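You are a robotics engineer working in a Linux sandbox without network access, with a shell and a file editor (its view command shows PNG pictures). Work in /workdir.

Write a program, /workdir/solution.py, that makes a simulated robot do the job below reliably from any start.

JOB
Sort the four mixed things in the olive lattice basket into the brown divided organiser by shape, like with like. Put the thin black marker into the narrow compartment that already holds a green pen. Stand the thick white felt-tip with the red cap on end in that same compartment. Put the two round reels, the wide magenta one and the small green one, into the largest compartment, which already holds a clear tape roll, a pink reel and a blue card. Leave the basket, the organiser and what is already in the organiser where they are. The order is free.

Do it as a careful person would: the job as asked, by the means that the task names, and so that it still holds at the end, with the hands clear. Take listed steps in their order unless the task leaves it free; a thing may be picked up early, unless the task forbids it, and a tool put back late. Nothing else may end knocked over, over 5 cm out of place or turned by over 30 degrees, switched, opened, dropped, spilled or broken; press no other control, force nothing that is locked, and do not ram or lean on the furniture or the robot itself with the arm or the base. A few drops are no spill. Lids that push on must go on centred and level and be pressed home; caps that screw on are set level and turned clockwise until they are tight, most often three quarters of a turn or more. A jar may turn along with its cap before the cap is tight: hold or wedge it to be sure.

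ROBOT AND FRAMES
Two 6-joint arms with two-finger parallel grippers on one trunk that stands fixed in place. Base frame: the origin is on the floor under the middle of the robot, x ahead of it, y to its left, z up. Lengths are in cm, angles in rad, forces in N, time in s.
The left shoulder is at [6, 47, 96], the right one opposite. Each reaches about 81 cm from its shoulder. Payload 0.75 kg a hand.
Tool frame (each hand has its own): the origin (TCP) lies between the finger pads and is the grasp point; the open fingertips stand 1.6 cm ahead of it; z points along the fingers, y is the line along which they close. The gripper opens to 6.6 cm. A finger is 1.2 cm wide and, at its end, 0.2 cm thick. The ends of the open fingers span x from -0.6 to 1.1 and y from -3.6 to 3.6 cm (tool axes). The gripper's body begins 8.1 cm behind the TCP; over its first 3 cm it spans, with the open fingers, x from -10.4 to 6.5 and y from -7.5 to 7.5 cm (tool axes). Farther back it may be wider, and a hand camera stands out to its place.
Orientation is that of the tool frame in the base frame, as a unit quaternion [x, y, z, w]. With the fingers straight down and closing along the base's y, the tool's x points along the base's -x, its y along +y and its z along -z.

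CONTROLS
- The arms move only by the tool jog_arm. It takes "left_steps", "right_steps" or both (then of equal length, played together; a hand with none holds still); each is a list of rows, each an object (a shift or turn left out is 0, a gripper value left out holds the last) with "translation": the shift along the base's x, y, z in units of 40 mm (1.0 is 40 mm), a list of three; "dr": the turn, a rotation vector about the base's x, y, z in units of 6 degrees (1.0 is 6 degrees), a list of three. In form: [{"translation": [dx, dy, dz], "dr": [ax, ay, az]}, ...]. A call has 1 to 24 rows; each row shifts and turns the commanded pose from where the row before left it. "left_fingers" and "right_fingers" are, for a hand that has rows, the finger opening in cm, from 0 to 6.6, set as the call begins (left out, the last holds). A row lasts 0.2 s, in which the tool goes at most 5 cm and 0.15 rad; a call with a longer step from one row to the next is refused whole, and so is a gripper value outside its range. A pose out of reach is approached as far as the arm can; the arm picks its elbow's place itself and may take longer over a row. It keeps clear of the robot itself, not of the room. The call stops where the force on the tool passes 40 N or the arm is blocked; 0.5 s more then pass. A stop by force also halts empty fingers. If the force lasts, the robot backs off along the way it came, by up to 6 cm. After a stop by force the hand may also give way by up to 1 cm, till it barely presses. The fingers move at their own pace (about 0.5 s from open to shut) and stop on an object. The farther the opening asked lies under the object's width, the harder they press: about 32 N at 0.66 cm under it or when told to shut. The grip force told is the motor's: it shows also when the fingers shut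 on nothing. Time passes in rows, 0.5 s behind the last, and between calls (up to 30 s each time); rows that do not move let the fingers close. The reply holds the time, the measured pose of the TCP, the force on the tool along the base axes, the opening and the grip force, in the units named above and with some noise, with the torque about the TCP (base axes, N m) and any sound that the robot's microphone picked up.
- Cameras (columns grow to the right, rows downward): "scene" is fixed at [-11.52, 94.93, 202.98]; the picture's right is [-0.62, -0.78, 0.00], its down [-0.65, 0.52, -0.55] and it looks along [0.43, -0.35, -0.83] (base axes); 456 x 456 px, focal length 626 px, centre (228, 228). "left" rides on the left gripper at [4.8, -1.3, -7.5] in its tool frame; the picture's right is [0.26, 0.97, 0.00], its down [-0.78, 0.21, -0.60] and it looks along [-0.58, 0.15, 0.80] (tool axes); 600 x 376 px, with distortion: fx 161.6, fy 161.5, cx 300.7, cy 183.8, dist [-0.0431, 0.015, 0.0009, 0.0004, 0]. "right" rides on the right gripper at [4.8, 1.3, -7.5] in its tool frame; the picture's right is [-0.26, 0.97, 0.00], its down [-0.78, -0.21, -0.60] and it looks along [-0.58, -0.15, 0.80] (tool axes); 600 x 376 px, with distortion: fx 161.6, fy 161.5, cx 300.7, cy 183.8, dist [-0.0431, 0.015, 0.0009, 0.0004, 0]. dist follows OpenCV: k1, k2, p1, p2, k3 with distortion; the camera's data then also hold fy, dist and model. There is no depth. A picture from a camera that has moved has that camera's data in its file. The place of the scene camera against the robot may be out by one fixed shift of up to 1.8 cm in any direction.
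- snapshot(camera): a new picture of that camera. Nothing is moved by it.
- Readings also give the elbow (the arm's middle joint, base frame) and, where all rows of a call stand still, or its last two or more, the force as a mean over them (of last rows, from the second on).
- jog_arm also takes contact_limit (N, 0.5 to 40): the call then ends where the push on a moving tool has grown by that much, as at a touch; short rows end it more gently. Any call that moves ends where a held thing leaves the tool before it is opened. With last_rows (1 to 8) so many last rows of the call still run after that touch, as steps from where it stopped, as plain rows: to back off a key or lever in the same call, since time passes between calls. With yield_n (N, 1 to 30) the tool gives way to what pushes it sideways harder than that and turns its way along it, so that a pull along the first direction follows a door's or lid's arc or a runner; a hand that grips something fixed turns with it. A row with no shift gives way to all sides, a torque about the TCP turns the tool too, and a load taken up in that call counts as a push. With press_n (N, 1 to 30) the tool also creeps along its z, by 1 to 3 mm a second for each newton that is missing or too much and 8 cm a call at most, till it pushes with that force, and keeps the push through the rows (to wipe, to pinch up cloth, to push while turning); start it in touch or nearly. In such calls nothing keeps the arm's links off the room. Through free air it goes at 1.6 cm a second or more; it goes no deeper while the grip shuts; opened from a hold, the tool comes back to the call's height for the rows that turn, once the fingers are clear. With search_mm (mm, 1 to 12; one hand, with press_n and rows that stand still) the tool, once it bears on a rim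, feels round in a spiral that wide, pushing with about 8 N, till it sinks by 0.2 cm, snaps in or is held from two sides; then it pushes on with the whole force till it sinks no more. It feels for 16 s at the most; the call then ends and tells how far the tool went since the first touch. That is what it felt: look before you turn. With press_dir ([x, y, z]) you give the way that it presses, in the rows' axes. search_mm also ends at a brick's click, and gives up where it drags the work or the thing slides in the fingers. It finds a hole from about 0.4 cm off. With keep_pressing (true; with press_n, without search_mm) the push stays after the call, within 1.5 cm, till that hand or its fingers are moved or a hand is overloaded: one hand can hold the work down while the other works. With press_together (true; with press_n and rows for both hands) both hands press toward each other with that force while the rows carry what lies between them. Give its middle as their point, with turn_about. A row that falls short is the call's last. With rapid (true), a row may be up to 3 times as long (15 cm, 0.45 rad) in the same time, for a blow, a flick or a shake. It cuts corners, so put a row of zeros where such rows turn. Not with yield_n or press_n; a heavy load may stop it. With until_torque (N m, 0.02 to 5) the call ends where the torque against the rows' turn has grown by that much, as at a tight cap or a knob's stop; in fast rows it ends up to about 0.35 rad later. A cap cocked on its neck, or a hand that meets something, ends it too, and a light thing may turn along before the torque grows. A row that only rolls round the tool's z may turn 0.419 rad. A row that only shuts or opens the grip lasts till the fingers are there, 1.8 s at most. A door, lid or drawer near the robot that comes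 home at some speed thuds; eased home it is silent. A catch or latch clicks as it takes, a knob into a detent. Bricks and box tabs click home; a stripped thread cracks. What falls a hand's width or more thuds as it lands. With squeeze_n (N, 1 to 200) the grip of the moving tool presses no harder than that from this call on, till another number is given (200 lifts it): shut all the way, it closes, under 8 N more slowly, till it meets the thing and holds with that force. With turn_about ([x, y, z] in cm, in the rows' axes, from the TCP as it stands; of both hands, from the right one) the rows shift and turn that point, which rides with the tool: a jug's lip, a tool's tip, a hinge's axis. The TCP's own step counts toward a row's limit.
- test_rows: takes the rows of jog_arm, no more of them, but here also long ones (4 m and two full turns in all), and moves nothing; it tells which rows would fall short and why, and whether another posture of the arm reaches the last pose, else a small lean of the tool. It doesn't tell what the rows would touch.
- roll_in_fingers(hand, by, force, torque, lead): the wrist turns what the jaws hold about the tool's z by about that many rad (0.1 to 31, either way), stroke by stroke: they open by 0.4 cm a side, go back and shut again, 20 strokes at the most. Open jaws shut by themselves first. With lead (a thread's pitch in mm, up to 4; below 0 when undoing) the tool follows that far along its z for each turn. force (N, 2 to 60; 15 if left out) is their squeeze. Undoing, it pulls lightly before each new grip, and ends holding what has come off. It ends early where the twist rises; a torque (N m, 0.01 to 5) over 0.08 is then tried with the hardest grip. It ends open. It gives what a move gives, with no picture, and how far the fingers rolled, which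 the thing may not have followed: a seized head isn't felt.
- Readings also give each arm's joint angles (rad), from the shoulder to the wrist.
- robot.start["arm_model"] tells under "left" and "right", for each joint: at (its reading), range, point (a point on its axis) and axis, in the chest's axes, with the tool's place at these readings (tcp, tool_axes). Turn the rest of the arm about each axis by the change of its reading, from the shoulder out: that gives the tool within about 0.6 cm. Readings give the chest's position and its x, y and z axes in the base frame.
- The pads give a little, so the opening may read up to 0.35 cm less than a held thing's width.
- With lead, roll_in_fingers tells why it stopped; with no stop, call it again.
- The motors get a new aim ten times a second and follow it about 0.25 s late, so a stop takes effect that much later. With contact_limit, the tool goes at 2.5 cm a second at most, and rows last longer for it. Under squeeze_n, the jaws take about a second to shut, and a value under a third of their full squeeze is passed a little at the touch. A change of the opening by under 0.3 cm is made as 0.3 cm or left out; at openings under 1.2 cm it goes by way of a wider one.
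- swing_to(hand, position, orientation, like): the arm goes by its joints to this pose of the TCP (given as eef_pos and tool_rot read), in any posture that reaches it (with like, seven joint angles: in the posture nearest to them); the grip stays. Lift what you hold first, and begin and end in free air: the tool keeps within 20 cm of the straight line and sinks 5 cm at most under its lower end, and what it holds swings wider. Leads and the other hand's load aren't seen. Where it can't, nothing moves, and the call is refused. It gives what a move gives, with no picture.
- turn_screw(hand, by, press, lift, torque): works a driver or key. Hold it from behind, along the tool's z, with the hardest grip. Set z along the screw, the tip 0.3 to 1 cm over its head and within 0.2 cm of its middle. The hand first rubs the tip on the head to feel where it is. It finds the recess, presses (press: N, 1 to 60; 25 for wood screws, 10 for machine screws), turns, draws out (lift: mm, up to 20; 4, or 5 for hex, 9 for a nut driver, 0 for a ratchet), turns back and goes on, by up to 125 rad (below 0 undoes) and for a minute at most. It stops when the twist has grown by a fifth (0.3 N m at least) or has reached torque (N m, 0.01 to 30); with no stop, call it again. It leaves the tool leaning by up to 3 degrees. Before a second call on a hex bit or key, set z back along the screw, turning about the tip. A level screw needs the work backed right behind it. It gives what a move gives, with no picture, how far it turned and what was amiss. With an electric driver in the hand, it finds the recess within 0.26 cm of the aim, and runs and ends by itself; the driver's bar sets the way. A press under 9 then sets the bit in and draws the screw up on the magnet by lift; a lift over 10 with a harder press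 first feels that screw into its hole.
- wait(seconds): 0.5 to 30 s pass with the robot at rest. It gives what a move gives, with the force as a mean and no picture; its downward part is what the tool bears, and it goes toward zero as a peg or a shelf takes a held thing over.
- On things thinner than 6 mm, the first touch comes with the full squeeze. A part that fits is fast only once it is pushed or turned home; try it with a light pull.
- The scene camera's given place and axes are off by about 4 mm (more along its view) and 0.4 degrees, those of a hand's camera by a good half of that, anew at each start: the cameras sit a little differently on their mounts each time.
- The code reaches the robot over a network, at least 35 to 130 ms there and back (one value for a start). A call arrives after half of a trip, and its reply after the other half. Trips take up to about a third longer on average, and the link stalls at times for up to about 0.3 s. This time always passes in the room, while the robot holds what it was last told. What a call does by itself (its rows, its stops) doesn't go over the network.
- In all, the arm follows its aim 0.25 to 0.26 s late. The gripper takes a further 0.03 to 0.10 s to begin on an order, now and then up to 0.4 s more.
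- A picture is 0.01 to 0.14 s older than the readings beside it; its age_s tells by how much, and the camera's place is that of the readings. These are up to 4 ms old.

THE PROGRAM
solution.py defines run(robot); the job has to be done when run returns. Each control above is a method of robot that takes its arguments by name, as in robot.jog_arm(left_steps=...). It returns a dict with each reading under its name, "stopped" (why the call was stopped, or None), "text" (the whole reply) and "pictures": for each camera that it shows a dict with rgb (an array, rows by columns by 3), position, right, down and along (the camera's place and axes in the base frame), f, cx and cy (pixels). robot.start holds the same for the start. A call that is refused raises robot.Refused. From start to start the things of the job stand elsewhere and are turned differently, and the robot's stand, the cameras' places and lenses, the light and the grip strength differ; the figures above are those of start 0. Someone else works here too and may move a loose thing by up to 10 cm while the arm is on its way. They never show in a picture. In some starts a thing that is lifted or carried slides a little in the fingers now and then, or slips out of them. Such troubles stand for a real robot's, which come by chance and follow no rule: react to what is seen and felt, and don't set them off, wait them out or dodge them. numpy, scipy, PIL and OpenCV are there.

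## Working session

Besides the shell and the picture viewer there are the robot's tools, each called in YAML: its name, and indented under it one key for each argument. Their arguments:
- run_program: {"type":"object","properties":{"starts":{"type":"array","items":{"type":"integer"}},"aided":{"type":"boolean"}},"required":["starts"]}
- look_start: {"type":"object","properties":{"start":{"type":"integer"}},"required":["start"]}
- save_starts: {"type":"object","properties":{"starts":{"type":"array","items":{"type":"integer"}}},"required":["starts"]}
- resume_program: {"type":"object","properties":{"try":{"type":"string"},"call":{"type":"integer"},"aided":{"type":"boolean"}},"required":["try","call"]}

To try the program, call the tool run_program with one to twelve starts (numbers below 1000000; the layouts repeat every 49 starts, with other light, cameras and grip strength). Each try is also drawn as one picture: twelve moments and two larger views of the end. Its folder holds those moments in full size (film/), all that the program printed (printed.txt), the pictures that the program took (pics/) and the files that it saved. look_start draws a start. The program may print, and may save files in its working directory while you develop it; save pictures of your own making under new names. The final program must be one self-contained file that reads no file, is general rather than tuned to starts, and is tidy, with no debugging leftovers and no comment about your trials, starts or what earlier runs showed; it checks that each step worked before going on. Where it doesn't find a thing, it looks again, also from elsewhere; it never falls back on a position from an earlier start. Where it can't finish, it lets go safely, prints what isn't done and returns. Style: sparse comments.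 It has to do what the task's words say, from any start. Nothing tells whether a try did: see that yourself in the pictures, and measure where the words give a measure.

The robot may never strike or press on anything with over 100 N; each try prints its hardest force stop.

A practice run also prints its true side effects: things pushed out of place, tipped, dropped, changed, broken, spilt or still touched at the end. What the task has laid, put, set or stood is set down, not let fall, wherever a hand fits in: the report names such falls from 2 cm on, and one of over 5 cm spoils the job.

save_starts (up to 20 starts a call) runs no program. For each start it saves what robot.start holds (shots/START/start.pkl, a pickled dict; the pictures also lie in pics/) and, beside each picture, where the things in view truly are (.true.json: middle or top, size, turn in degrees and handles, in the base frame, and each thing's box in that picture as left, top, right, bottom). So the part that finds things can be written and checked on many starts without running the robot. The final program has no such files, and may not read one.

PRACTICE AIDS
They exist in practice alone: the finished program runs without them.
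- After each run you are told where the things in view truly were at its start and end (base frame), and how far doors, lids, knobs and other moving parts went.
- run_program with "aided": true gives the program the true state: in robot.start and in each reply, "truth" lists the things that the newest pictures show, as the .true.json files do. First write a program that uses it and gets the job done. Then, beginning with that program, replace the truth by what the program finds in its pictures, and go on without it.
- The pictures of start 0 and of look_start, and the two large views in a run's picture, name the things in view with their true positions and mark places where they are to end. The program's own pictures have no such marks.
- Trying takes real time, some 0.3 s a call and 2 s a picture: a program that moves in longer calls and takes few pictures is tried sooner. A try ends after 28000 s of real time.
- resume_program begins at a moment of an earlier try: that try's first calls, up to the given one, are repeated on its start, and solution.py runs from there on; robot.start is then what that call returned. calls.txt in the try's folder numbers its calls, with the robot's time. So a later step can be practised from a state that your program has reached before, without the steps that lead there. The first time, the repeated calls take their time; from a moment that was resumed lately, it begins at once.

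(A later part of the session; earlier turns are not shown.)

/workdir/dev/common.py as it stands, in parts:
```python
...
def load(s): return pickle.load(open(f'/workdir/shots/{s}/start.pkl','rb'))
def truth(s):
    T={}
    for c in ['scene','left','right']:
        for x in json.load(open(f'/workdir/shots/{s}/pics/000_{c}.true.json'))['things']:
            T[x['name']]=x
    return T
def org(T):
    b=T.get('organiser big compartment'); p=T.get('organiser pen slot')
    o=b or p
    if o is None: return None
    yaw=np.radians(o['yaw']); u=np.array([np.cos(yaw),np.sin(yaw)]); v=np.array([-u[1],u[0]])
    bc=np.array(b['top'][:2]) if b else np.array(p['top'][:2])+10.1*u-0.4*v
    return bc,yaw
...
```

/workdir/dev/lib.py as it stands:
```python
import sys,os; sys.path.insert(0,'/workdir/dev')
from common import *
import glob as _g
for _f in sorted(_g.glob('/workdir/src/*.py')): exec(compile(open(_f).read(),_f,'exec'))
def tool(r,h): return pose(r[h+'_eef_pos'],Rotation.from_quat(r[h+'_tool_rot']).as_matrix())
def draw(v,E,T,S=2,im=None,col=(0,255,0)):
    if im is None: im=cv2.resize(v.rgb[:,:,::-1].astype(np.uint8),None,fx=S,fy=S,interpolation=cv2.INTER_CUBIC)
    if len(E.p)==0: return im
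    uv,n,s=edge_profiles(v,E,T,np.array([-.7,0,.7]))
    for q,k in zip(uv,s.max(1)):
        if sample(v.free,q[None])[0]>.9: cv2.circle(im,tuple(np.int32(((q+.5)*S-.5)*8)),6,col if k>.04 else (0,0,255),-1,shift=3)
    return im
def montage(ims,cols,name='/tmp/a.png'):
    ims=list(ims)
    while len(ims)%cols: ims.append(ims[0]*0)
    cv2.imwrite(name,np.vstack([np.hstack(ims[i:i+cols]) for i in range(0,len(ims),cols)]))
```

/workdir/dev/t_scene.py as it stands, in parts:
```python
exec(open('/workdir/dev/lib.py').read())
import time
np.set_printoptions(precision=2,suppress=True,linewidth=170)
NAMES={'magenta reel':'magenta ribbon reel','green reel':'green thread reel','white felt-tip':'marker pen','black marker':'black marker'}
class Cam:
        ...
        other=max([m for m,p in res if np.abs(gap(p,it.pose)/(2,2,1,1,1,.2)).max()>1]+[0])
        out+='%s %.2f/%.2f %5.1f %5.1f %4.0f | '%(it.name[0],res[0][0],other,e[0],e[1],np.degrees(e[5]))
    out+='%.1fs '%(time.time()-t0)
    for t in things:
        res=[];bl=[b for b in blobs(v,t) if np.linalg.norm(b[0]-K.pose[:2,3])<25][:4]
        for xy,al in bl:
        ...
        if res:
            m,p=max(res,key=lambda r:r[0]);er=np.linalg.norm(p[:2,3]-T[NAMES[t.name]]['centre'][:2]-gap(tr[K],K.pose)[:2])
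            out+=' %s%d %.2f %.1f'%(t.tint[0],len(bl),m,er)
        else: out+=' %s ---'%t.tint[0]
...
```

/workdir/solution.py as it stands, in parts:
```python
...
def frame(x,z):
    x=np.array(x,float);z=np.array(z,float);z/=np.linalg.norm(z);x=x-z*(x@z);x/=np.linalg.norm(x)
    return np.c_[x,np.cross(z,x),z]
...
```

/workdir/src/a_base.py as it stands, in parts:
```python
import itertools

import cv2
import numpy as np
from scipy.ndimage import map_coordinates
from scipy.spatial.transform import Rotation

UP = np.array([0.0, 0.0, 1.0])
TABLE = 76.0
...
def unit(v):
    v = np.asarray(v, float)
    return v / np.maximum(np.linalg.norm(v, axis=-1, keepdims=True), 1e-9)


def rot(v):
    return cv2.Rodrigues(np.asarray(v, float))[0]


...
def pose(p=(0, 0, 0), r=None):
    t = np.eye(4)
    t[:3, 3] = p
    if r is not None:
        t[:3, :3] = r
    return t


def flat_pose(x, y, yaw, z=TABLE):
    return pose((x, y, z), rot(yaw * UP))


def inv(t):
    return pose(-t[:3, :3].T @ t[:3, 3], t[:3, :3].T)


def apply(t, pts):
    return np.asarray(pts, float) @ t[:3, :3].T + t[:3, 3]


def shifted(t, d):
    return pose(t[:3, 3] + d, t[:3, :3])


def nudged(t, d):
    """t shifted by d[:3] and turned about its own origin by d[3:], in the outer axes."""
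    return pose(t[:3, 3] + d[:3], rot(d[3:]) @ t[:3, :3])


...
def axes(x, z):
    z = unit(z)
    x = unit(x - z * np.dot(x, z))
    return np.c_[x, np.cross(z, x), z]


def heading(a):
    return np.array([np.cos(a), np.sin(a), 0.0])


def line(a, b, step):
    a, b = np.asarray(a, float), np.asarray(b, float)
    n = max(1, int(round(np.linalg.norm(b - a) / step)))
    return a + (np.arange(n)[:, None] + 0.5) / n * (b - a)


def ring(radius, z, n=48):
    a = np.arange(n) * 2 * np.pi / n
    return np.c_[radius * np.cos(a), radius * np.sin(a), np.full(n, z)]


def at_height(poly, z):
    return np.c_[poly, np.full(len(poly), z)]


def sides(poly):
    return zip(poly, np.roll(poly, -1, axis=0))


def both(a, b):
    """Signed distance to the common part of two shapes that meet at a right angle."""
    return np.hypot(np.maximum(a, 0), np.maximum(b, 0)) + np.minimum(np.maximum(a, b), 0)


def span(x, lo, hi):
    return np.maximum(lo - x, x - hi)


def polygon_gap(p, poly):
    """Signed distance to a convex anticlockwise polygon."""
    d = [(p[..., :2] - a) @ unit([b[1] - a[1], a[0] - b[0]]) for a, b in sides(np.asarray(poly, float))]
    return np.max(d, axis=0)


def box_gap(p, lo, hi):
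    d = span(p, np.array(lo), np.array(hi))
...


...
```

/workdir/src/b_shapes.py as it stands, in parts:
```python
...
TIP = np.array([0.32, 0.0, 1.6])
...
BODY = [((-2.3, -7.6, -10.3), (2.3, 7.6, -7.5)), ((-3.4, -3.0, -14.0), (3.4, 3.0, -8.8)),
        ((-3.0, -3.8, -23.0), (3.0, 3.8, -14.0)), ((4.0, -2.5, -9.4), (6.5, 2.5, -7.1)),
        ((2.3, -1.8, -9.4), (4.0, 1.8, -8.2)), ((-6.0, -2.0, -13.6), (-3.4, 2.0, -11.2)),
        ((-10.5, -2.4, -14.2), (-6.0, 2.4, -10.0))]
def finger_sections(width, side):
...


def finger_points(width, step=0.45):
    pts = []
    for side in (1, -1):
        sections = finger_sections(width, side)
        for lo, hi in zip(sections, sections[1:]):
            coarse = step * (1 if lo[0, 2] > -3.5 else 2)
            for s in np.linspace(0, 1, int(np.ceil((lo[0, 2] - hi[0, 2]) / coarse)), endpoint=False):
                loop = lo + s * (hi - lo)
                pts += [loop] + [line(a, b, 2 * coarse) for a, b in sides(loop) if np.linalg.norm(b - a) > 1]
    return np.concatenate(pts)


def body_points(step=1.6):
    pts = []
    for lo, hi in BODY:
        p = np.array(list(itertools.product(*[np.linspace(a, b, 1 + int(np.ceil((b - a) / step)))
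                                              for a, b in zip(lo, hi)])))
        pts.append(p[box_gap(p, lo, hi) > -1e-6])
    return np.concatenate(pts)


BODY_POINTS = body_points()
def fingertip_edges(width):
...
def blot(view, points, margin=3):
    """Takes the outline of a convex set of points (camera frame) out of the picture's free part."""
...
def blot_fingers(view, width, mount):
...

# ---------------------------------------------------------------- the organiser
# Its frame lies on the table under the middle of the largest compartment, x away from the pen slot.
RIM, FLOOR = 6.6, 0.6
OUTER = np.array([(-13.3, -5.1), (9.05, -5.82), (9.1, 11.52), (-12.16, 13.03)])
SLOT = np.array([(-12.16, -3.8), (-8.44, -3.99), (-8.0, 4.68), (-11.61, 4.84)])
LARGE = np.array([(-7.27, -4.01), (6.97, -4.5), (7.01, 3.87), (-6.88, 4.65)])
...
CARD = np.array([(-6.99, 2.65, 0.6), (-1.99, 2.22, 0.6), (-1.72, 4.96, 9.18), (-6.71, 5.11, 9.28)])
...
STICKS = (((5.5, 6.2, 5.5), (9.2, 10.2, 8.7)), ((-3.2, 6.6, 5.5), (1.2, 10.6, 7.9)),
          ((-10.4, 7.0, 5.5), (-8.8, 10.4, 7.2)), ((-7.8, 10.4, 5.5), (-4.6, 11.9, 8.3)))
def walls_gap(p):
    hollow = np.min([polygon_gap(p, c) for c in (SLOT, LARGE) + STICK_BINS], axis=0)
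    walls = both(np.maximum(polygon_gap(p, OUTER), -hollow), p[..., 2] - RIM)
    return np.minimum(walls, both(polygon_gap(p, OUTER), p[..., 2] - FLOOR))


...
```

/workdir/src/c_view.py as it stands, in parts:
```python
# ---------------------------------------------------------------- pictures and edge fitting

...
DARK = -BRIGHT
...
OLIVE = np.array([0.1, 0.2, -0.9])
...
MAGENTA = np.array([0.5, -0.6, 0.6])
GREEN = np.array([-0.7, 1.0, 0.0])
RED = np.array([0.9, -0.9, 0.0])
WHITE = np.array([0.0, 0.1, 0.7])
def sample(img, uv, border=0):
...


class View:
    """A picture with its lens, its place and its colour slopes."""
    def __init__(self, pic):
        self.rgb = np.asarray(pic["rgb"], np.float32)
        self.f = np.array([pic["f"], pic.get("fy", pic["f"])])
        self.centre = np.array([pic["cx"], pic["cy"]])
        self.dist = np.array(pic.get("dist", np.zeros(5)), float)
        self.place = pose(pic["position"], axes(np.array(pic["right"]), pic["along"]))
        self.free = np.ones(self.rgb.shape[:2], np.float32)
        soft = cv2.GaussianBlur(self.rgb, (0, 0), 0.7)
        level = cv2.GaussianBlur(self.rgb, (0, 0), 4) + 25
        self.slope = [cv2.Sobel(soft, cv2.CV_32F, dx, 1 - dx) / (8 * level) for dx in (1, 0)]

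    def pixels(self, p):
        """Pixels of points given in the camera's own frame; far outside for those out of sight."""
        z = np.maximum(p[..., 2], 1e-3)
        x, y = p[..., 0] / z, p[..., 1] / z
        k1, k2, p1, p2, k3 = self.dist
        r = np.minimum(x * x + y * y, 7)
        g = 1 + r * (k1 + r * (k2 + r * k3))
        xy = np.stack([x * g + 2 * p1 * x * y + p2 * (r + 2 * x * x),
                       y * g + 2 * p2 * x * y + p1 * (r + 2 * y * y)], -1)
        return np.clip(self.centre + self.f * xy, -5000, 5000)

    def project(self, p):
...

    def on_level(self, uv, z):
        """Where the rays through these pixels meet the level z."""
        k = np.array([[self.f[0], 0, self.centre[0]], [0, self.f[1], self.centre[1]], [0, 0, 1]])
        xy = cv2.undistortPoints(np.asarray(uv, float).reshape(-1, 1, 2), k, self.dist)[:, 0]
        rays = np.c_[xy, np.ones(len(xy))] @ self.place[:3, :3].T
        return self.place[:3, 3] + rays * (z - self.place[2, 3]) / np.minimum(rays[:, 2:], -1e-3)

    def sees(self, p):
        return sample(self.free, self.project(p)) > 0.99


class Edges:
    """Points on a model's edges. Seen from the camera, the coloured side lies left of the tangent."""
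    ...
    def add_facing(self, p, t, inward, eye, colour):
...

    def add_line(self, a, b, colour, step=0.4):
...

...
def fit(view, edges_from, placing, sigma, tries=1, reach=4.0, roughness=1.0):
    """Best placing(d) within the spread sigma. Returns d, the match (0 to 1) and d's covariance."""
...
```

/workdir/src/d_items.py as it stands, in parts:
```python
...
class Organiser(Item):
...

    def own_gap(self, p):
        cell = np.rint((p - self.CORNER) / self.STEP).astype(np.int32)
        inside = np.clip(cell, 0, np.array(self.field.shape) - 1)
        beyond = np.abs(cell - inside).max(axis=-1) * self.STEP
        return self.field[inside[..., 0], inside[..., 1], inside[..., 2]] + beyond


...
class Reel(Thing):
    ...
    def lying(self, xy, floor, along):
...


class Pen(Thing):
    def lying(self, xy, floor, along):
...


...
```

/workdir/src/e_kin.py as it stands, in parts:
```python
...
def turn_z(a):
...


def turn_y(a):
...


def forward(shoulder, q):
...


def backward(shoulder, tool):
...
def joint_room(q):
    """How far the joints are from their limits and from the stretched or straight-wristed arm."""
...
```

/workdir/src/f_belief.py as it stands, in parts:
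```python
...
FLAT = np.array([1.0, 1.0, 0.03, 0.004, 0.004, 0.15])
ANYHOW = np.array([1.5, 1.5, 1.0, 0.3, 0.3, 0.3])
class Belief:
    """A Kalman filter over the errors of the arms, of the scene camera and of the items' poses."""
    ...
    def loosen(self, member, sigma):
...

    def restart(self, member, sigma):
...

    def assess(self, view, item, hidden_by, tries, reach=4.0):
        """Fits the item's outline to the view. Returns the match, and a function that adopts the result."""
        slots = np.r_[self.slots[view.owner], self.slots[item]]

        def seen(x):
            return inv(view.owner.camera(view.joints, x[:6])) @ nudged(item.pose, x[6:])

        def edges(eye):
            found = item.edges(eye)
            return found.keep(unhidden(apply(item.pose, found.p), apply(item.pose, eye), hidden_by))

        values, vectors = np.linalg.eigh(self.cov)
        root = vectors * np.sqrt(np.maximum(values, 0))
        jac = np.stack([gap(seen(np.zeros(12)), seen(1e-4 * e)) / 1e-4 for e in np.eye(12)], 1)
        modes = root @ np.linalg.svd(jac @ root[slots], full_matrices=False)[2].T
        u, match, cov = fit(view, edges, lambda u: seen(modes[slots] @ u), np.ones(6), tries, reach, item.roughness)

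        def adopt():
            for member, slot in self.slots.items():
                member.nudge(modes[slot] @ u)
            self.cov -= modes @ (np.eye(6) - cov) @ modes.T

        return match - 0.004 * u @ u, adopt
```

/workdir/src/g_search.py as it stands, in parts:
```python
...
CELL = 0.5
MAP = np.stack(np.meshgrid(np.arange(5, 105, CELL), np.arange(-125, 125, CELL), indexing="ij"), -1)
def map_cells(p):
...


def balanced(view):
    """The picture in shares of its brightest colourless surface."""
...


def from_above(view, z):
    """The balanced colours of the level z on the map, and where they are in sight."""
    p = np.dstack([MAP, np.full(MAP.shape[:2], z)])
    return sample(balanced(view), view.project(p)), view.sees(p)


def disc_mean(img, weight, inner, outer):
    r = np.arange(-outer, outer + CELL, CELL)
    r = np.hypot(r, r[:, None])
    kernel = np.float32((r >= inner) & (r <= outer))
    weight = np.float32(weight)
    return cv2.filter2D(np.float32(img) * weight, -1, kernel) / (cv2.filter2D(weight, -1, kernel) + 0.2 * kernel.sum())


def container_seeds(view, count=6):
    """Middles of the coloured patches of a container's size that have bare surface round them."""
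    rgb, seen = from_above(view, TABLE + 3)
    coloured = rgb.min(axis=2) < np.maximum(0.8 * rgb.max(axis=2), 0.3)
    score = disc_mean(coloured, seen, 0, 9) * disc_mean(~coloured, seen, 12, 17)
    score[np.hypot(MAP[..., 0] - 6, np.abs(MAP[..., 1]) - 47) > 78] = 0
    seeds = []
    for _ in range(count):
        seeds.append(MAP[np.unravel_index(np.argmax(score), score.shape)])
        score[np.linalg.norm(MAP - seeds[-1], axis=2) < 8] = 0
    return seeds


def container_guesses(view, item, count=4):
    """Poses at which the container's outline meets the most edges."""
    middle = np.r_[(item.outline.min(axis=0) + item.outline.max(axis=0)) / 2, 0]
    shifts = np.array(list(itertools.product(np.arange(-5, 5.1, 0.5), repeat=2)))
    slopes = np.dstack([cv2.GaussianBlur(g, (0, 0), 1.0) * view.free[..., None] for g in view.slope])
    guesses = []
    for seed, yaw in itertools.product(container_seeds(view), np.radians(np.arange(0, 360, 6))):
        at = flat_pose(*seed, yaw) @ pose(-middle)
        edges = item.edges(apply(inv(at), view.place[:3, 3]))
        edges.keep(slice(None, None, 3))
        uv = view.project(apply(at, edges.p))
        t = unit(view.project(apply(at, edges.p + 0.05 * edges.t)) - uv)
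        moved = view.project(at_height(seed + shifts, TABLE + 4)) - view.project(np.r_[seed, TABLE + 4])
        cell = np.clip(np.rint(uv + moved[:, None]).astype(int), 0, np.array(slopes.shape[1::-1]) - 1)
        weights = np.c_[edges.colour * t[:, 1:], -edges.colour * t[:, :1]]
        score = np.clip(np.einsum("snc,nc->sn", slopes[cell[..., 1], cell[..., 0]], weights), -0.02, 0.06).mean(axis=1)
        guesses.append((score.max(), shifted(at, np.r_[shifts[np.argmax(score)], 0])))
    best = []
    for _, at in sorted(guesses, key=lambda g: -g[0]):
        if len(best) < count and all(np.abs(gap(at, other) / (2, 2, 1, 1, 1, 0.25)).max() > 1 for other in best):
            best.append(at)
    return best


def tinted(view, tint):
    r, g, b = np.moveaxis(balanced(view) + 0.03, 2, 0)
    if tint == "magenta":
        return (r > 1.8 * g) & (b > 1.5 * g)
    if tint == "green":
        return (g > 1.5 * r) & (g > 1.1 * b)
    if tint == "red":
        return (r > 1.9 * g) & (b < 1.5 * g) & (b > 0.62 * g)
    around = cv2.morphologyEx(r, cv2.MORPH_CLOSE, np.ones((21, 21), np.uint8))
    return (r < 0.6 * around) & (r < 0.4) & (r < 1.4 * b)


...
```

View /tmp/a.png

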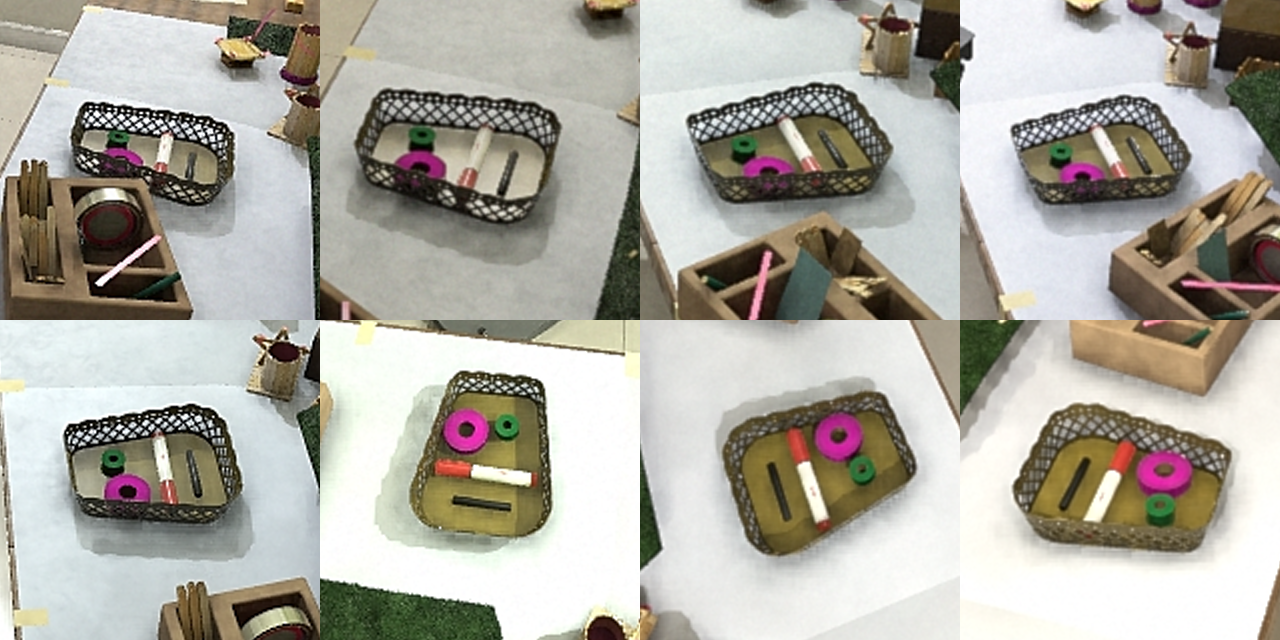

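```bash
cd /workdir && python - <<'E'
s=open('src/g_search.py').read()
a=s.index('def container_seeds');b=s.index('def container_guesses')
s=s[:a]+'''def container_seeds(view, count=6):
    """Middles of the busy patches of a container's size that have bare surface round them."""
    rgb, seen = from_above(view, TABLE + 3)
    busy = ~bare(rgb)
    score = disc_mean(busy, seen, 0, 10) * disc_mean(~busy, seen, 13, 17)
    score[np.hypot(MAP[..., 0] - 6, np.abs(MAP[..., 1]) - 47) > 78] = 0
    return [MAP[cell] for cell in peaks(score, 8 / CELL, count)]


'''+s[b:]
s=s.replace('''def disc_mean(''','''def bare(rgb):
    """Where a map shows plain pale surface, lit or in shadow."""
    low, high = rgb.min(axis=2), rgb.max(axis=2)
    rough = cv2.morphologyEx(low, cv2.MORPH_BLACKHAT, np.ones((5, 5), np.uint8)) > 0.12
    return (low > np.maximum(0.78 * high, 0.3)) & (cv2.blur(np.float32(rough), (5, 5)) < 0.15)


def peaks(score, apart, count):
    score, found = score.copy(), []
    for _ in range(count):
        found.append(np.unravel_index(np.argmax(score), score.shape))
        cv2.circle(score, (int(found[-1][1]), int(found[-1][0])), int(apart), -9, -1)
    return found


def disc_mean(''')
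a=s.index('def tinted')
s=s[:a]+'''def tint_of(view, tint):
    """How strongly each pixel has this tint, from 0 to 1."""
    r, g, b = np.moveaxis(np.log(balanced(view) + 0.05), 2, 0)
    return np.clip({"magenta": np.minimum(r, b + 0.2) - g,
                    "green": 1.3 * (g - r),
                    "red": 1.2 * (r - g - 1.5 * np.abs(b - g)),
                    "black": -0.6 * (r + 0.4 + 0.3 * np.maximum(r - b - 0.3, 0))}[tint], 0, 1)


def patches(view, thing, middle, reach, count=4):
    """Contrast, middle and direction of the places that look most like the thing's coloured patch."""
    step = 0.2
    tint = tint_of(view, thing.tint)
    across, along = (np.array(thing.patch) / step).astype(int)
    grid = np.stack(np.meshgrid(*[np.arange(-reach, reach, step)] * 2, indexing="ij"), -1)
    turns = np.radians(np.arange(0, 180, 10 if along > across else 180))
    scores, spots = [], []
    for turn in turns:
        p = apply(flat_pose(*middle, turn), np.dstack([grid, np.full(grid.shape[:2], 1.4)]))
        uv = view.project(p)
        seen = np.float32(sample(view.free, uv) > 0.99)
        level = sample(tint, uv) * seen

        def mean(rows, columns):
            return cv2.blur(level, (columns, rows)) / np.maximum(cv2.blur(seen, (columns, rows)), 0.6)

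        around = [np.roll(mean(along, 3), side * (across // 2 + 4), 1) for side in (1, -1)]
        around += [np.roll(mean(4, across), side * (along // 2 + 5), 0) for side in (1, -1)]
        scores.append(mean(int(0.85 * along), int(0.75 * across)) - (np.max(around, 0) + np.mean(around, 0)) / 2)
        spots.append(p[..., :2])
    found = []
    for score, p, turn in zip(scores, spots, turns):
        found += [(score[cell], p[cell], heading(turn)) for cell in peaks(score, 2 / step, count)]
    best = []
    for patch in sorted(found, key=lambda f: -f[0]):
        if patch[0] > 0.08 and all(np.linalg.norm(patch[1] - other[1]) > 3 for other in best):
            best.append(patch)
    return best[:count]


'''
open('src/g_search.py','w').write(s)
s=open('src/d_items.py').read()
s=s.replace('''    def own_gap(self, p):
        cell =''','''    def hulls(self):
        return [np.r_[at_height(OUTER, 0), at_height(OUTER, RIM)]] + [corners(*box) for box in STICKS]

    def own_gap(self, p):
        cell =''')
s=s.replace('''    def own_gap(self, p):
        side =''','''    def hulls(self):
        return [np.r_[at_height(side, self.height), at_height(side, self.height - 1.3) * (0.96, 0.96, 1)]
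                for side in sides(self.outline)]

    def own_gap(self, p):
        side =''')
open('src/d_items.py','w').write(s)
s=open('src/a_base.py').read()
s=s.replace('''def sides(''','''def corners(lo, hi):
    return np.array(list(itertools.product(*zip(lo, hi))), float)


def sides(''')
open('src/a_base.py','w').write(s)
s=open('dev/t_scene.py').read()
a=s.index("        res=[];bl=");b=s.index("        if res:")
s=s[:a]+'''        res=[];keep=v.free.copy()
        if t.tint=='black':
            for hl in K.hulls(): blot(v,apply(inv(v.place)@K.pose,hl),1)
        bl=patches(v,t,K.pose[:2,3],22);v.free=keep
        for c,xy,al in bl:
            for sg in ((1,-1) if t.tint=='red' else (1,)):
                t.pose=t.lying(xy-(4.3*sg*al[:2] if t.tint=='red' else 0),76.3,sg*al);B.restart(t,FLAT*[.6,.6,1,1,1,1]);m,ad=B.assess(v,t,lambda p:np.full(p.shape[:-1],9.),4,3);ad();res.append((m+c,t.pose,m,c))
'''+s[b:]
s=s.replace("m,p=max(res,key=lambda r:r[0]);","_,p,m,c=max(res,key=lambda r:r[0]);oth=max([(r[0],r[2],r[3]) for r in res if np.linalg.norm(r[1][:3,3]-p[:3,3])>2]+[(0,0,0)]);")
s=s.replace("out+=' %s%d %.2f %.1f'%(t.tint[0],len(bl),m,er)","out+=' | %s %.2f,%.2f/%.2f,%.2f%s'%(t.tint[0],m,c,oth[1],oth[2],' ERR' if er>1 else '')")
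s=s.replace("""        out+='%s %.2f/%.2f %5.1f %5.1f %4.0f | '%(it.name[0],res[0][0],other,e[0],e[1],np.degrees(e[5]))""","""        out+='%s %.2f/%.2f%s '%(it.name[0],res[0][0],other,' ERR' if np.abs(e/(3,3,1,1,1,.06)).max()>1 else '')
        if it is O:
            for hl in O.hulls(): blot(v,apply(inv(v.place)@O.pose,hl),1)""").replace("    out+='%.1fs '%(time.time()-t0)\n","")
open('dev/t_scene.py','w').write(s)
E
(python dev/t_scene.py $(seq 0 24) > /tmp/o1 & python dev/t_scene.py $(seq 25 48) > /tmp/o2; wait); cat /tmp/o1 /tmp/o2
```

```text
grid 1.5263283252716064
 0 o 0.95/0.58 b 0.98/0.70  | m 1.00,0.84/0.00,0.00 | g 0.97,0.78/0.16,0.10 | r 0.99,0.88/0.48,0.88 | b 1.00,0.54/0.45,0.57
 1 o 0.99/0.55 b 1.00/0.63  | m 1.00,0.86/0.00,0.00 | g 1.00,0.85/0.04,0.14 | r 0.99,0.80/0.44,0.80 | b 1.00,0.47/0.59,0.41
 2 o 0.96/0.57 b 0.89/0.77  | m 0.94,0.78/0.00,0.00 | g 0.85,0.72/0.00,0.00 | r 0.80,0.95/0.62,0.95 | b 0.99,0.69/0.54,0.50
 3 o 0.96/0.44 b 0.86/0.68  | m 0.76,0.78/0.00,0.00 | g 0.85,0.81/0.20,0.09 | r 0.78,0.49/0.35,0.49 | b 0.97,0.48/0.60,0.43
 4 o 0.91/0.45 b 0.95/0.67  | m 1.00,0.87/0.00,0.00 | g 0.87,0.90/0.24,0.17 | r 0.97,0.88/0.44,0.88 | b 0.85,0.61/0.96,0.49 ERR
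 5 o 0.97/0.59 b 0.94/0.70  | m 0.90,0.91/0.00,0.00 | g 0.84,0.87/0.21,0.10 | r 0.96,0.70/0.45,0.70 | b 0.95,0.49/0.53,0.67
 6 o 0.98/0.56 b 0.99/0.66  | m 1.00,0.87/0.00,0.00 | g 0.91,0.83/0.28,0.10 | r 0.99,0.75/0.42,0.75 | b 1.00,0.61/0.76,0.49
 7 o 0.99/0.55 b 0.93/0.68  | m 0.82,0.82/0.00,0.00 | g 0.81,0.79/0.33,0.10 | r 0.85,0.70/0.40,0.70 | b 0.80,0.38/0.63,0.53 ERR
 8 o 0.95/0.50 b 1.00/0.58  | m 1.00,0.81/0.00,0.00 | g 0.99,0.79/0.14,0.18 | r 0.98,0.85/0.56,0.85 | b 1.00,0.72/0.65,0.53
 9 o 0.94/0.51 b 0.93/0.66  | m 1.00,0.82/0.32,0.09 | g 0.95,0.76/0.04,0.20 | r 0.84,0.93/0.36,0.93 | b 1.00,0.58/0.52,0.44
10 o 0.94/0.54 b 0.98/0.65  | m 1.00,0.86/0.00,0.00 | g 0.96,0.87/0.12,0.23 | r 0.99,0.80/0.45,0.80 | b 0.98,0.53/0.60,0.37
11 o 0.91/0.51 b 0.96/0.63  | m 1.00,0.85/0.00,0.00 | g 0.82,0.83/0.20,0.12 | r 0.98,0.76/0.49,0.76 | b 1.00,0.61/0.84,0.41
12 o 0.99/0.49 b 0.95/0.71  | m 0.75,0.80/0.00,0.00 | g 0.84,0.81/0.10,0.11 | r 0.81,0.62/0.42,0.62 | b 0.99,0.52/0.84,0.36
13 o 0.97/0.56 b 1.00/0.71  | m 1.00,0.87/0.00,0.00 | g 0.94,0.90/0.12,0.10 | r 0.98,0.59/0.47,0.59 | b 1.00,0.57/0.92,0.36
14 o 0.95/0.60 b 0.99/0.78  | m 1.00,0.84/0.00,0.00 | g 0.99,0.82/0.06,0.14 | r 0.98,0.89/0.47,0.89 | b 1.00,0.59/0.83,0.51
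15 o 0.96/0.49 b 0.95/0.64  | m 1.00,0.80/0.30,0.09 | g 0.99,0.78/0.05,0.28 | r 0.82,0.96/0.39,0.96 | b 1.00,0.60/0.58,0.54
16 o 0.97/0.54 b 0.99/0.70  | m 1.00,0.85/0.00,0.00 | g 0.97,0.90/0.14,0.08 | r 0.99,0.76/0.45,0.76 | b 1.00,0.53/0.82,0.45
17 o 0.96/0.60 b 0.99/0.93  | m 0.72,0.50/0.00,0.00 | g 0.70,0.57/0.13,0.14 | r 0.51,0.24/0.45,0.24 ERR | b 0.66,0.74/0.65,0.74 ERR
18 o 0.99/0.53 b 0.96/0.63  | m 1.00,0.86/0.00,0.00 | g 0.97,0.92/0.12,0.11 | r 0.98,0.78/0.61,0.78 | b 0.98,0.56/0.69,0.39
19 o 0.97/0.50 b 0.85/0.62  | m 1.00,0.82/0.00,0.00 | g 1.00,0.81/0.05,0.29 | r 0.98,0.90/0.56,0.90 | b 1.00,0.62/0.44,0.56
20 o 0.97/0.57 b 0.94/0.66  | m 1.00,0.83/0.00,0.00 | g 0.88,0.80/0.00,0.00 | r 0.98,0.81/0.47,0.81 | b 0.97,0.63/0.74,0.63
21 o 0.97/0.51 b 0.94/0.68  | m 1.00,0.81/0.00,0.00 | g 0.96,0.79/0.25,0.15 | r 0.91,0.90/0.59,0.90 | b 1.00,0.59/0.55,0.48
22 o 0.97/0.61 b 1.00/0.77  | m 0.76,0.78/0.00,0.00 | g 0.79,0.80/0.07,0.15 | r 0.73,0.43/0.39,0.43 | b 0.73,0.67/0.78,0.44 ERR
23 o 0.91/0.52 b 0.90/0.64  | m 0.95,0.87/0.00,0.00 | g 0.84,0.88/0.25,0.09 | r 0.99,0.76/0.44,0.76 | b 0.94,0.48/0.79,0.45
24 o 0.94/0.59 b 0.99/0.71  | m 1.00,0.72/0.31,0.11 | g 0.84,0.67/0.24,0.19 | r 0.78,0.83/0.45,0.83 | b 0.99,0.60/0.72,0.46
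grid 1.5290544033050537
25 o 0.92/0.45 b 0.80/0.69  | m 0.77,0.81/0.00,0.00 | g 0.83,0.84/0.17,0.09 | r 0.79,0.53/0.46,0.53 | b 0.58,0.79/0.45,0.55 ERR
26 o 0.97/0.54 b 0.99/0.77  | m 0.61,0.60/0.00,0.00 | g 0.77,0.71/0.07,0.11 | r 0.65,0.21/0.49,0.21 | b 0.65,0.44/0.45,0.61 ERR
27 o 0.95/0.48 ERR b 0.78/0.65  | m 0.82,0.85/0.00,0.00 | g 0.81,0.84/0.00,0.00 | r 0.96,0.67/0.42,0.67 | b 0.94,0.48/0.81,0.39
28 o 0.96/0.45 b 0.79/0.62  | m 0.79,0.85/0.00,0.00 | g 0.81,0.86/0.18,0.12 | r 0.97,0.83/0.65,0.83 | b 1.00,0.51/0.45,0.57
29 o 0.92/0.57 b 0.95/0.72  | m 0.99,0.76/0.00,0.00 | g 0.85,0.71/0.12,0.15 | r 0.77,0.78/0.44,0.78 | b 0.99,0.53/0.69,0.51
30 o 0.97/0.53 b 0.98/0.67  | m 1.00,0.84/0.00,0.00 | g 1.00,0.86/0.13,0.11 | r 0.99,0.80/0.47,0.80 | b 1.00,0.50/0.68,0.51
31 o 0.97/0.47 b 0.95/0.60  | m 0.99,0.85/0.00,0.00 | g 0.85,0.89/0.00,0.00 | r 0.99,0.80/0.52,0.80 | b 1.00,0.60/0.70,0.46
32 o 0.96/0.52 b 0.98/0.80  | m 0.52,0.64/0.00,0.00 | g 0.82,0.75/0.13,0.11 | r 0.51,0.28/0.28,0.42 | b 0.88,0.40/0.72,0.47 ERR
33 o 0.95/0.43 b 0.83/0.63  | m 0.94,0.84/0.00,0.00 | g 0.78,0.89/0.00,0.00 | r 0.97,0.80/0.61,0.80 | b 0.94,0.64/0.62,0.63
34 o 0.97/0.53 b 0.98/0.69  | m 1.00,0.81/0.00,0.00 | g 0.96,0.77/0.25,0.13 | r 0.86,0.85/0.41,0.85 | b 1.00,0.56/0.99,0.40
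35 o 0.99/0.57 b 0.99/0.76  | m 0.79,0.72/0.00,0.00 | g 0.83,0.71/0.08,0.10 | r 0.74,0.45/0.36,0.45 | b 0.89,0.45/0.69,0.49 ERR
36 o 0.98/0.54 b 0.87/0.74  | m 0.89,0.87/0.00,0.00 | g 0.85,0.88/0.13,0.10 | r 0.96,0.81/0.42,0.81 | b 0.92,0.37/0.64,0.40 ERR
37 o 0.87/0.55 b 0.93/0.65  | m 1.00,0.72/0.00,0.00 | g 0.87,0.67/0.29,0.23 | r 0.76,0.88/0.39,0.88 | b 0.99,0.59/0.76,0.42
38 o 0.98/0.55 b 0.99/0.78  | m 1.00,0.84/0.00,0.00 | g 1.00,0.74/0.07,0.13 | r 0.98,0.81/0.47,0.81 | b 1.00,0.52/0.64,0.56
39 o 0.95/0.60 b 1.00/0.72  | m 1.00,0.88/0.00,0.00 | g 1.00,0.87/0.07,0.13 | r 0.98,0.70/0.45,0.70 | b 1.00,0.51/0.74,0.39
40 o 0.99/0.55 b 0.95/0.70  | m 0.76,0.84/0.00,0.00 | g 0.84,0.86/0.14,0.11 | r 0.85,0.55/0.68,0.55 | b 1.00,0.37/0.52,0.40
41 o 0.93/0.51 b 0.90/0.62  | m 0.99,0.89/0.00,0.00 | g 0.84,0.88/0.00,0.00 | r 0.97,0.79/0.45,0.79 | b 0.99,0.55/0.77,0.62
42 o 0.96/0.55 b 0.89/0.68  | m 0.79,0.85/0.00,0.00 | g 0.83,0.80/0.22,0.15 | r 0.91,0.73/0.44,0.73 | b 1.00,0.49/0.37,0.61
43 o 0.95/0.50 b 0.89/0.60  | m 0.99,0.85/0.00,0.00 | g 0.84,0.87/0.00,0.00 | r 0.98,0.85/0.43,0.85 | b 0.99,0.62/0.71,0.67
44 o 0.97/0.58 b 0.99/0.81  | m 0.63,0.66/0.00,0.00 | g 0.68,0.75/0.07,0.13 | r 0.67,0.23/0.59,0.10 | b 0.84,0.39/0.57,0.60 ERR
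45 o 0.95/0.52 b 0.92/0.67  | m 0.76,0.81/0.00,0.00 | g 0.84,0.79/0.21,0.08 | r 0.86,0.76/0.42,0.76 | b 0.99,0.51/0.87,0.39
46 o 0.93/0.42 b 0.91/0.68  | m 1.00,0.77/0.00,0.00 | g 0.96,0.75/0.00,0.00 | r 0.80,0.86/0.40,0.86 | b 1.00,0.55/0.67,0.48
47 o 0.95/0.51 b 0.96/0.68  | m 1.00,0.83/0.00,0.00 | g 1.00,0.83/0.09,0.12 | r 0.98,0.90/0.46,0.90 | b 1.00,0.56/0.60,0.58
48 o 0.98/0.55 b 0.99/0.73  | m 0.81,0.83/0.00,0.00 | g 0.84,0.76/0.00,0.00 | r 0.85,0.48/0.34,0.58 | b 1.00,0.39/0.76,0.29
```

```bash
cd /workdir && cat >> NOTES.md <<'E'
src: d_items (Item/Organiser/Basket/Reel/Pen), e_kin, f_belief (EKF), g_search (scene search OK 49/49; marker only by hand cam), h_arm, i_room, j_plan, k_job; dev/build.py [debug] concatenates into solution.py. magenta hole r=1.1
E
cat > src/h_arm.py <<'E'
# ---------------------------------------------------------------- moving an arm

class Trouble(Exception):
    """A step did not go as planned."""


class Slipped(Trouble):
    pass


class Arm:
    """A joint rests behind its aim by its friction, so each aim leads by the lag last seen in that direction."""
    LAG = np.array([[-0.004, 0.005, -0.004, -0.005, -0.006, -0.005], [0.004, 0.035, 0.012, 0.004, 0.006, 0.005]])
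    LAG_RANGE = np.array([[-0.016, -0.012, -0.024, -0.025, -0.025, -0.02], [0.016, 0.075, 0.035, 0.025, 0.025, 0.02]])
    LEAST_STEP = np.array([0.0008, 0.002, 0.0015, 0.002, 0.002, 0.003])
    STILL = {"translation": [0, 0, 0]}

    def __init__(self, robot, name):
        self.robot, self.name = robot, name
        side = 1 if name == "left" else -1
        self.shoulder = np.array([6.0, 47.0 * side, 96.0])
        self.mirror = np.array([-side, 1, 1, -side, 1, -side])
        self.offset, self.lag = np.zeros(6), self.LAG.copy()
        self.held = self.hold = None
        self.read(robot.start)
        self.aim, self.synced = self.joints - self.lag.mean(axis=0), False
        self.home, self.looked_from = self.tool(), self.joints
        self.given_mount = inv(self.read_tool) @ View(robot.start["pictures"][name]).place
        self.mount, self.mount_fits = self.given_mount, []

    def read(self, reply):
        self.joints = np.delete(reply[self.name + "_joint angles"], 2) * self.mirror
        self.width = reply[self.name + "_gripper_width"]
        self.read_tool = pose(reply[self.name + "_eef_pos"],
                              Rotation.from_quat(reply[self.name + "_tool_rot"]).as_matrix())

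    def nudge(self, d):
        self.offset = self.offset + d

    def tool(self):
        return forward(self.shoulder, self.joints + self.offset)

    def camera(self, joints, d=0):
        return forward(self.shoulder, joints + self.offset + d) @ self.mount

    def solve(self, tool):
        return backward(self.shoulder, tool)

    def hulls(self):
        tool = self.tool()
        q = self.joints + self.offset
        elbow = self.shoulder + UPPER_ARM * (turn_z(q[0]) @ turn_y(q[1] + UPPER_ARM_SLANT))[:, 2]
        chain = [self.shoulder - 18 * UP, self.shoulder, elbow, apply(tool, -HAND * UP)]
        ball = corners((-4.5,) * 3, (4.5,) * 3)
        return ([np.r_[a + ball, b + ball] for a, b in zip(chain, chain[1:])]
                + [apply(tool, corners(*box)) for box in BODY]
                + [apply(tool, finger_sections(self.width, side).reshape(-1, 3)) for side in (1, -1)])

    def calibrate(self, view):
        """Corrects the camera's place on the hand by where it sees the fingertips."""
        d, match, cov = fit(view, lambda eye: fingertip_edges(self.width),
                            lambda d: inv(shifted(self.given_mount, d)), [0.25] * 3, tries=6)
        if match > 0.5:
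            self.mount_fits.append(d)
            self.mount = shifted(self.given_mount, np.median(self.mount_fits, axis=0))

    def sync(self):
        """Makes the robot's own aim known. For free air only."""
        if not self.synced:
            tool = forward(self.shoulder, self.aim)
            try:
                self.read(self.robot.swing_to(hand=self.name, position=tool[:3, 3].tolist(),
                                              orientation=Rotation.from_matrix(tool[:3, :3]).as_quat().tolist(),
                                              like=np.insert(self.aim * self.mirror, 2, 0).tolist()))
            except self.robot.Refused:
                return
            self.synced = True

    def jog(self, rows, **options):
        try:
            reply = self.robot.jog_arm(**{self.name + "_steps": rows}, **options)
        except self.robot.Refused as refusal:
            raise Trouble(f"a move was refused ({refusal})")
        width = self.width
        self.read(reply)
        if reply["stopped"]:
            self.aim, self.synced = self.joints.copy(), False
        if self.held and not options and self.width < 0.5 * width:
            raise Slipped(f"the {self.held.name} slipped out")
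        if reply["stopped"]:
            raise Trouble(f"the arm was stopped ({reply['stopped']})")

    def fingers(self, width):
        self.jog([self.STILL] * 5, **{self.name + "_fingers": float(np.clip(width, 0, 6.6))})

    def follow(self, path, pace=2.5):
        """Goes through these true joint angles, by at most pace (cm) a row."""
        at, lag, way = self.joints, self.joints - self.aim, np.zeros(6)
        aims = [self.aim]
        for q in path:
            step = np.where(np.abs(q - self.offset - at) > self.LEAST_STEP, q - self.offset - at, 0)
            way = np.where(step, np.sign(step), way)
            lag = np.where(step, np.where(step > 0, *self.lag), lag)
            if len(aims) == 1:
                aims.append(at - lag)
            at = at + step
            aims.append(at - lag)
        rows, passed = [], []
        for a, b in zip(aims, aims[1:]):
            whole = gap(forward(self.shoulder, a), forward(self.shoulder, b))
            count = 1 + int(max(np.linalg.norm(whole[:3]) / pace, np.linalg.norm(whole[3:]) / 0.12))
            points = np.linspace(a, b, count + 1)
            for c, d in zip(points, points[1:]):
                step = gap(forward(self.shoulder, c), forward(self.shoulder, d))
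                rows.append({"translation": (step[:3] / 4).tolist(), "dr": (step[3:] / np.radians(6)).tolist()})
                passed.append(d)
        for first in range(0, len(rows), 23):
            self.aim = passed[first:first + 23][-1]
            self.jog(rows[first:first + 23] + [self.STILL])
        lag = np.clip(self.joints - self.aim, *self.LAG_RANGE)
        self.lag = np.where([way > 0, way < 0], lag, self.lag)

    def reach(self, tool, point=TIP, tolerance=0.1, tries=4):
        """Goes straight to a pose nearby and returns how far the point (tool frame) stays off its place."""
        def error(q):
            return gap(forward(self.shoulder, q) @ pose(point), tool @ pose(point)) * (1, 1, 1, 4, 4, 4)

        for _ in range(tries):
            q = self.joints + self.offset
            left = error(q)
            if np.linalg.norm(left) < tolerance:
                break
            start, count = self.tool(), 1 + int(np.linalg.norm(left) / 1.2)
            path = [self.solve(nudged(start, gap(start, tool) * (i + 1) / count)) for i in range(count)]
            if min(map(joint_room, path)) < -0.12:
                raise Trouble("a pose is out of the arm's range")
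            if count == 1 and abs(path[0][1] - q[1]) < 0.005:
                # The shoulder sticks and jumps, so the other joints make up for it.
                free = np.delete(np.eye(6), 1, axis=0)
                jac = np.stack([(left - error(q + 1e-4 * e)) / 1e-4 for e in free], 1)
                path = [q + np.linalg.solve(jac.T @ jac + 2 * np.eye(5), jac.T @ left) @ free]
            self.follow(path, pace=1.2)
        return error(self.joints + self.offset)[:3]


class SceneCamera:
    name, joints = "scene", None

    def __init__(self, robot):
        self.place = View(robot.start["pictures"]["scene"]).place

    def nudge(self, d):
        self.place = nudged(self.place, d)

    def camera(self, joints, d=np.zeros(6)):
        return nudged(self.place, d)


E
cat > src/i_room.py <<'E'
# ---------------------------------------------------------------- looking at the room

TRUNK = ((-20, -55, 70), (16, 55, 82))
STAND = (((-8, -8, 0), (8, 8, 72)), ((-22, -22, 0), (22, 22, 6)))


class Room:
    def __init__(self, robot):
        self.robot = robot
        self.arms = [Arm(robot, "left"), Arm(robot, "right")]
        self.scene = SceneCamera(robot)
        self.organiser, self.basket, self.things = Organiser(), Basket(), loose_things()
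        self.items = [self.organiser, self.basket] + self.things
        self.belief = Belief(self.arms + [self.scene] + self.items)
        self.belief.loosen(self.scene, [1.0] * 3 + [0.007] * 3)
        for arm in self.arms:
            self.belief.loosen(arm, np.radians([0.7, 0.6, 0.6, 2.2, 2.2, 2.5]))
        self.clutter = np.full(MAP.shape[:2], 99.0)

    def lying(self, *but):
        return [item for item in self.items
                if item.pose is not None and item not in but and all(item is not arm.held for arm in self.arms)]

    def gap(self, p, *but):
        return np.min([box_gap(p, *TRUNK)] + [item.gap(p) for item in self.lying(*but)], axis=0)

    def clutter_gap(self, p):
        return both(self.clutter[map_cells(p)], p[..., 2] - TABLE - 13)

    def floor_at(self, xy):
        return TABLE + max([0] + [box.floor for box in self.lying(*self.things) if box.covers(xy)])

    def nearest_arm(self, p):
        return min(self.arms, key=lambda arm: np.linalg.norm(arm.shoulder[:2] - p[:2]))

    def view(self, owner):
        reply = self.robot.snapshot(camera=owner.name)
        view = View(reply["pictures"][owner.name])
        if owner is self.scene:
            view.attach(owner)
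            view.hide([hull for arm in self.arms for hull in arm.hulls()] + [corners(*b) for b in (TRUNK,) + STAND])
            return view
        owner.read(reply)
        travelled = np.sqrt(0.05 + np.abs(owner.joints - owner.looked_from).max())
        self.belief.loosen(owner, travelled * np.radians([0.15, 0.2, 0.2, 0.5, 0.5, 0.5]))
        owner.looked_from = owner.joints
        if not owner.held and len(owner.mount_fits) < 7:
            owner.calibrate(view)
        view.attach(owner)
        blot_fingers(view, owner.width, owner.mount)
        return view

    def assess(self, view, item, tries=4):
        return self.belief.assess(view, item, lambda p: self.gap(p, item), tries)

    def track(self, view, item, least=0.6):
        """Refines the item's pose. True if it is seen where expected, None if that place is out of sight."""
        self.belief.loosen(item, 0.02 * FLAT)
        for tries in (3, 16):
            match, adopt = self.assess(view, item, tries)
            if match is None:
                return None
            if match > least + 0.2:
                break
        if match > least:
            adopt()
        return match > least

    def choose(self, view, item, guesses, least):
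        """Takes the best of the guesses (bonus, pose, spread, tries) if the picture bears it out."""
        kept = item.pose, self.belief.cov.copy()
        best = None
        for bonus, item.pose, spread, tries in guesses:
            self.belief.restart(item, spread)
            match, adopt = self.assess(view, item, tries)
            if match is not None and match > least and (best is None or match + bonus > best[0]):
                best = match + bonus, item.pose, self.belief.cov.copy(), adopt
        item.pose, self.belief.cov = best[1:3] if best else kept
        if best:
            best[3]()
        return best is not None

    def find_container(self, view, box):
        other = self.basket if box is self.organiser else self.organiser
        plain = view.without(other.placed_hulls() if other.pose is not None else [])
        guesses = [(0, at, FLAT * (0.7, 0.7, 1, 1, 1, 0.5), 3) for at in container_guesses(plain, box)]
        return self.choose(view, box, guesses, 0.72)

    def spots(self, view, thing, middle, reach):
        hulls = [hull for box in self.lying(*self.things) for hull in box.placed_hulls()]
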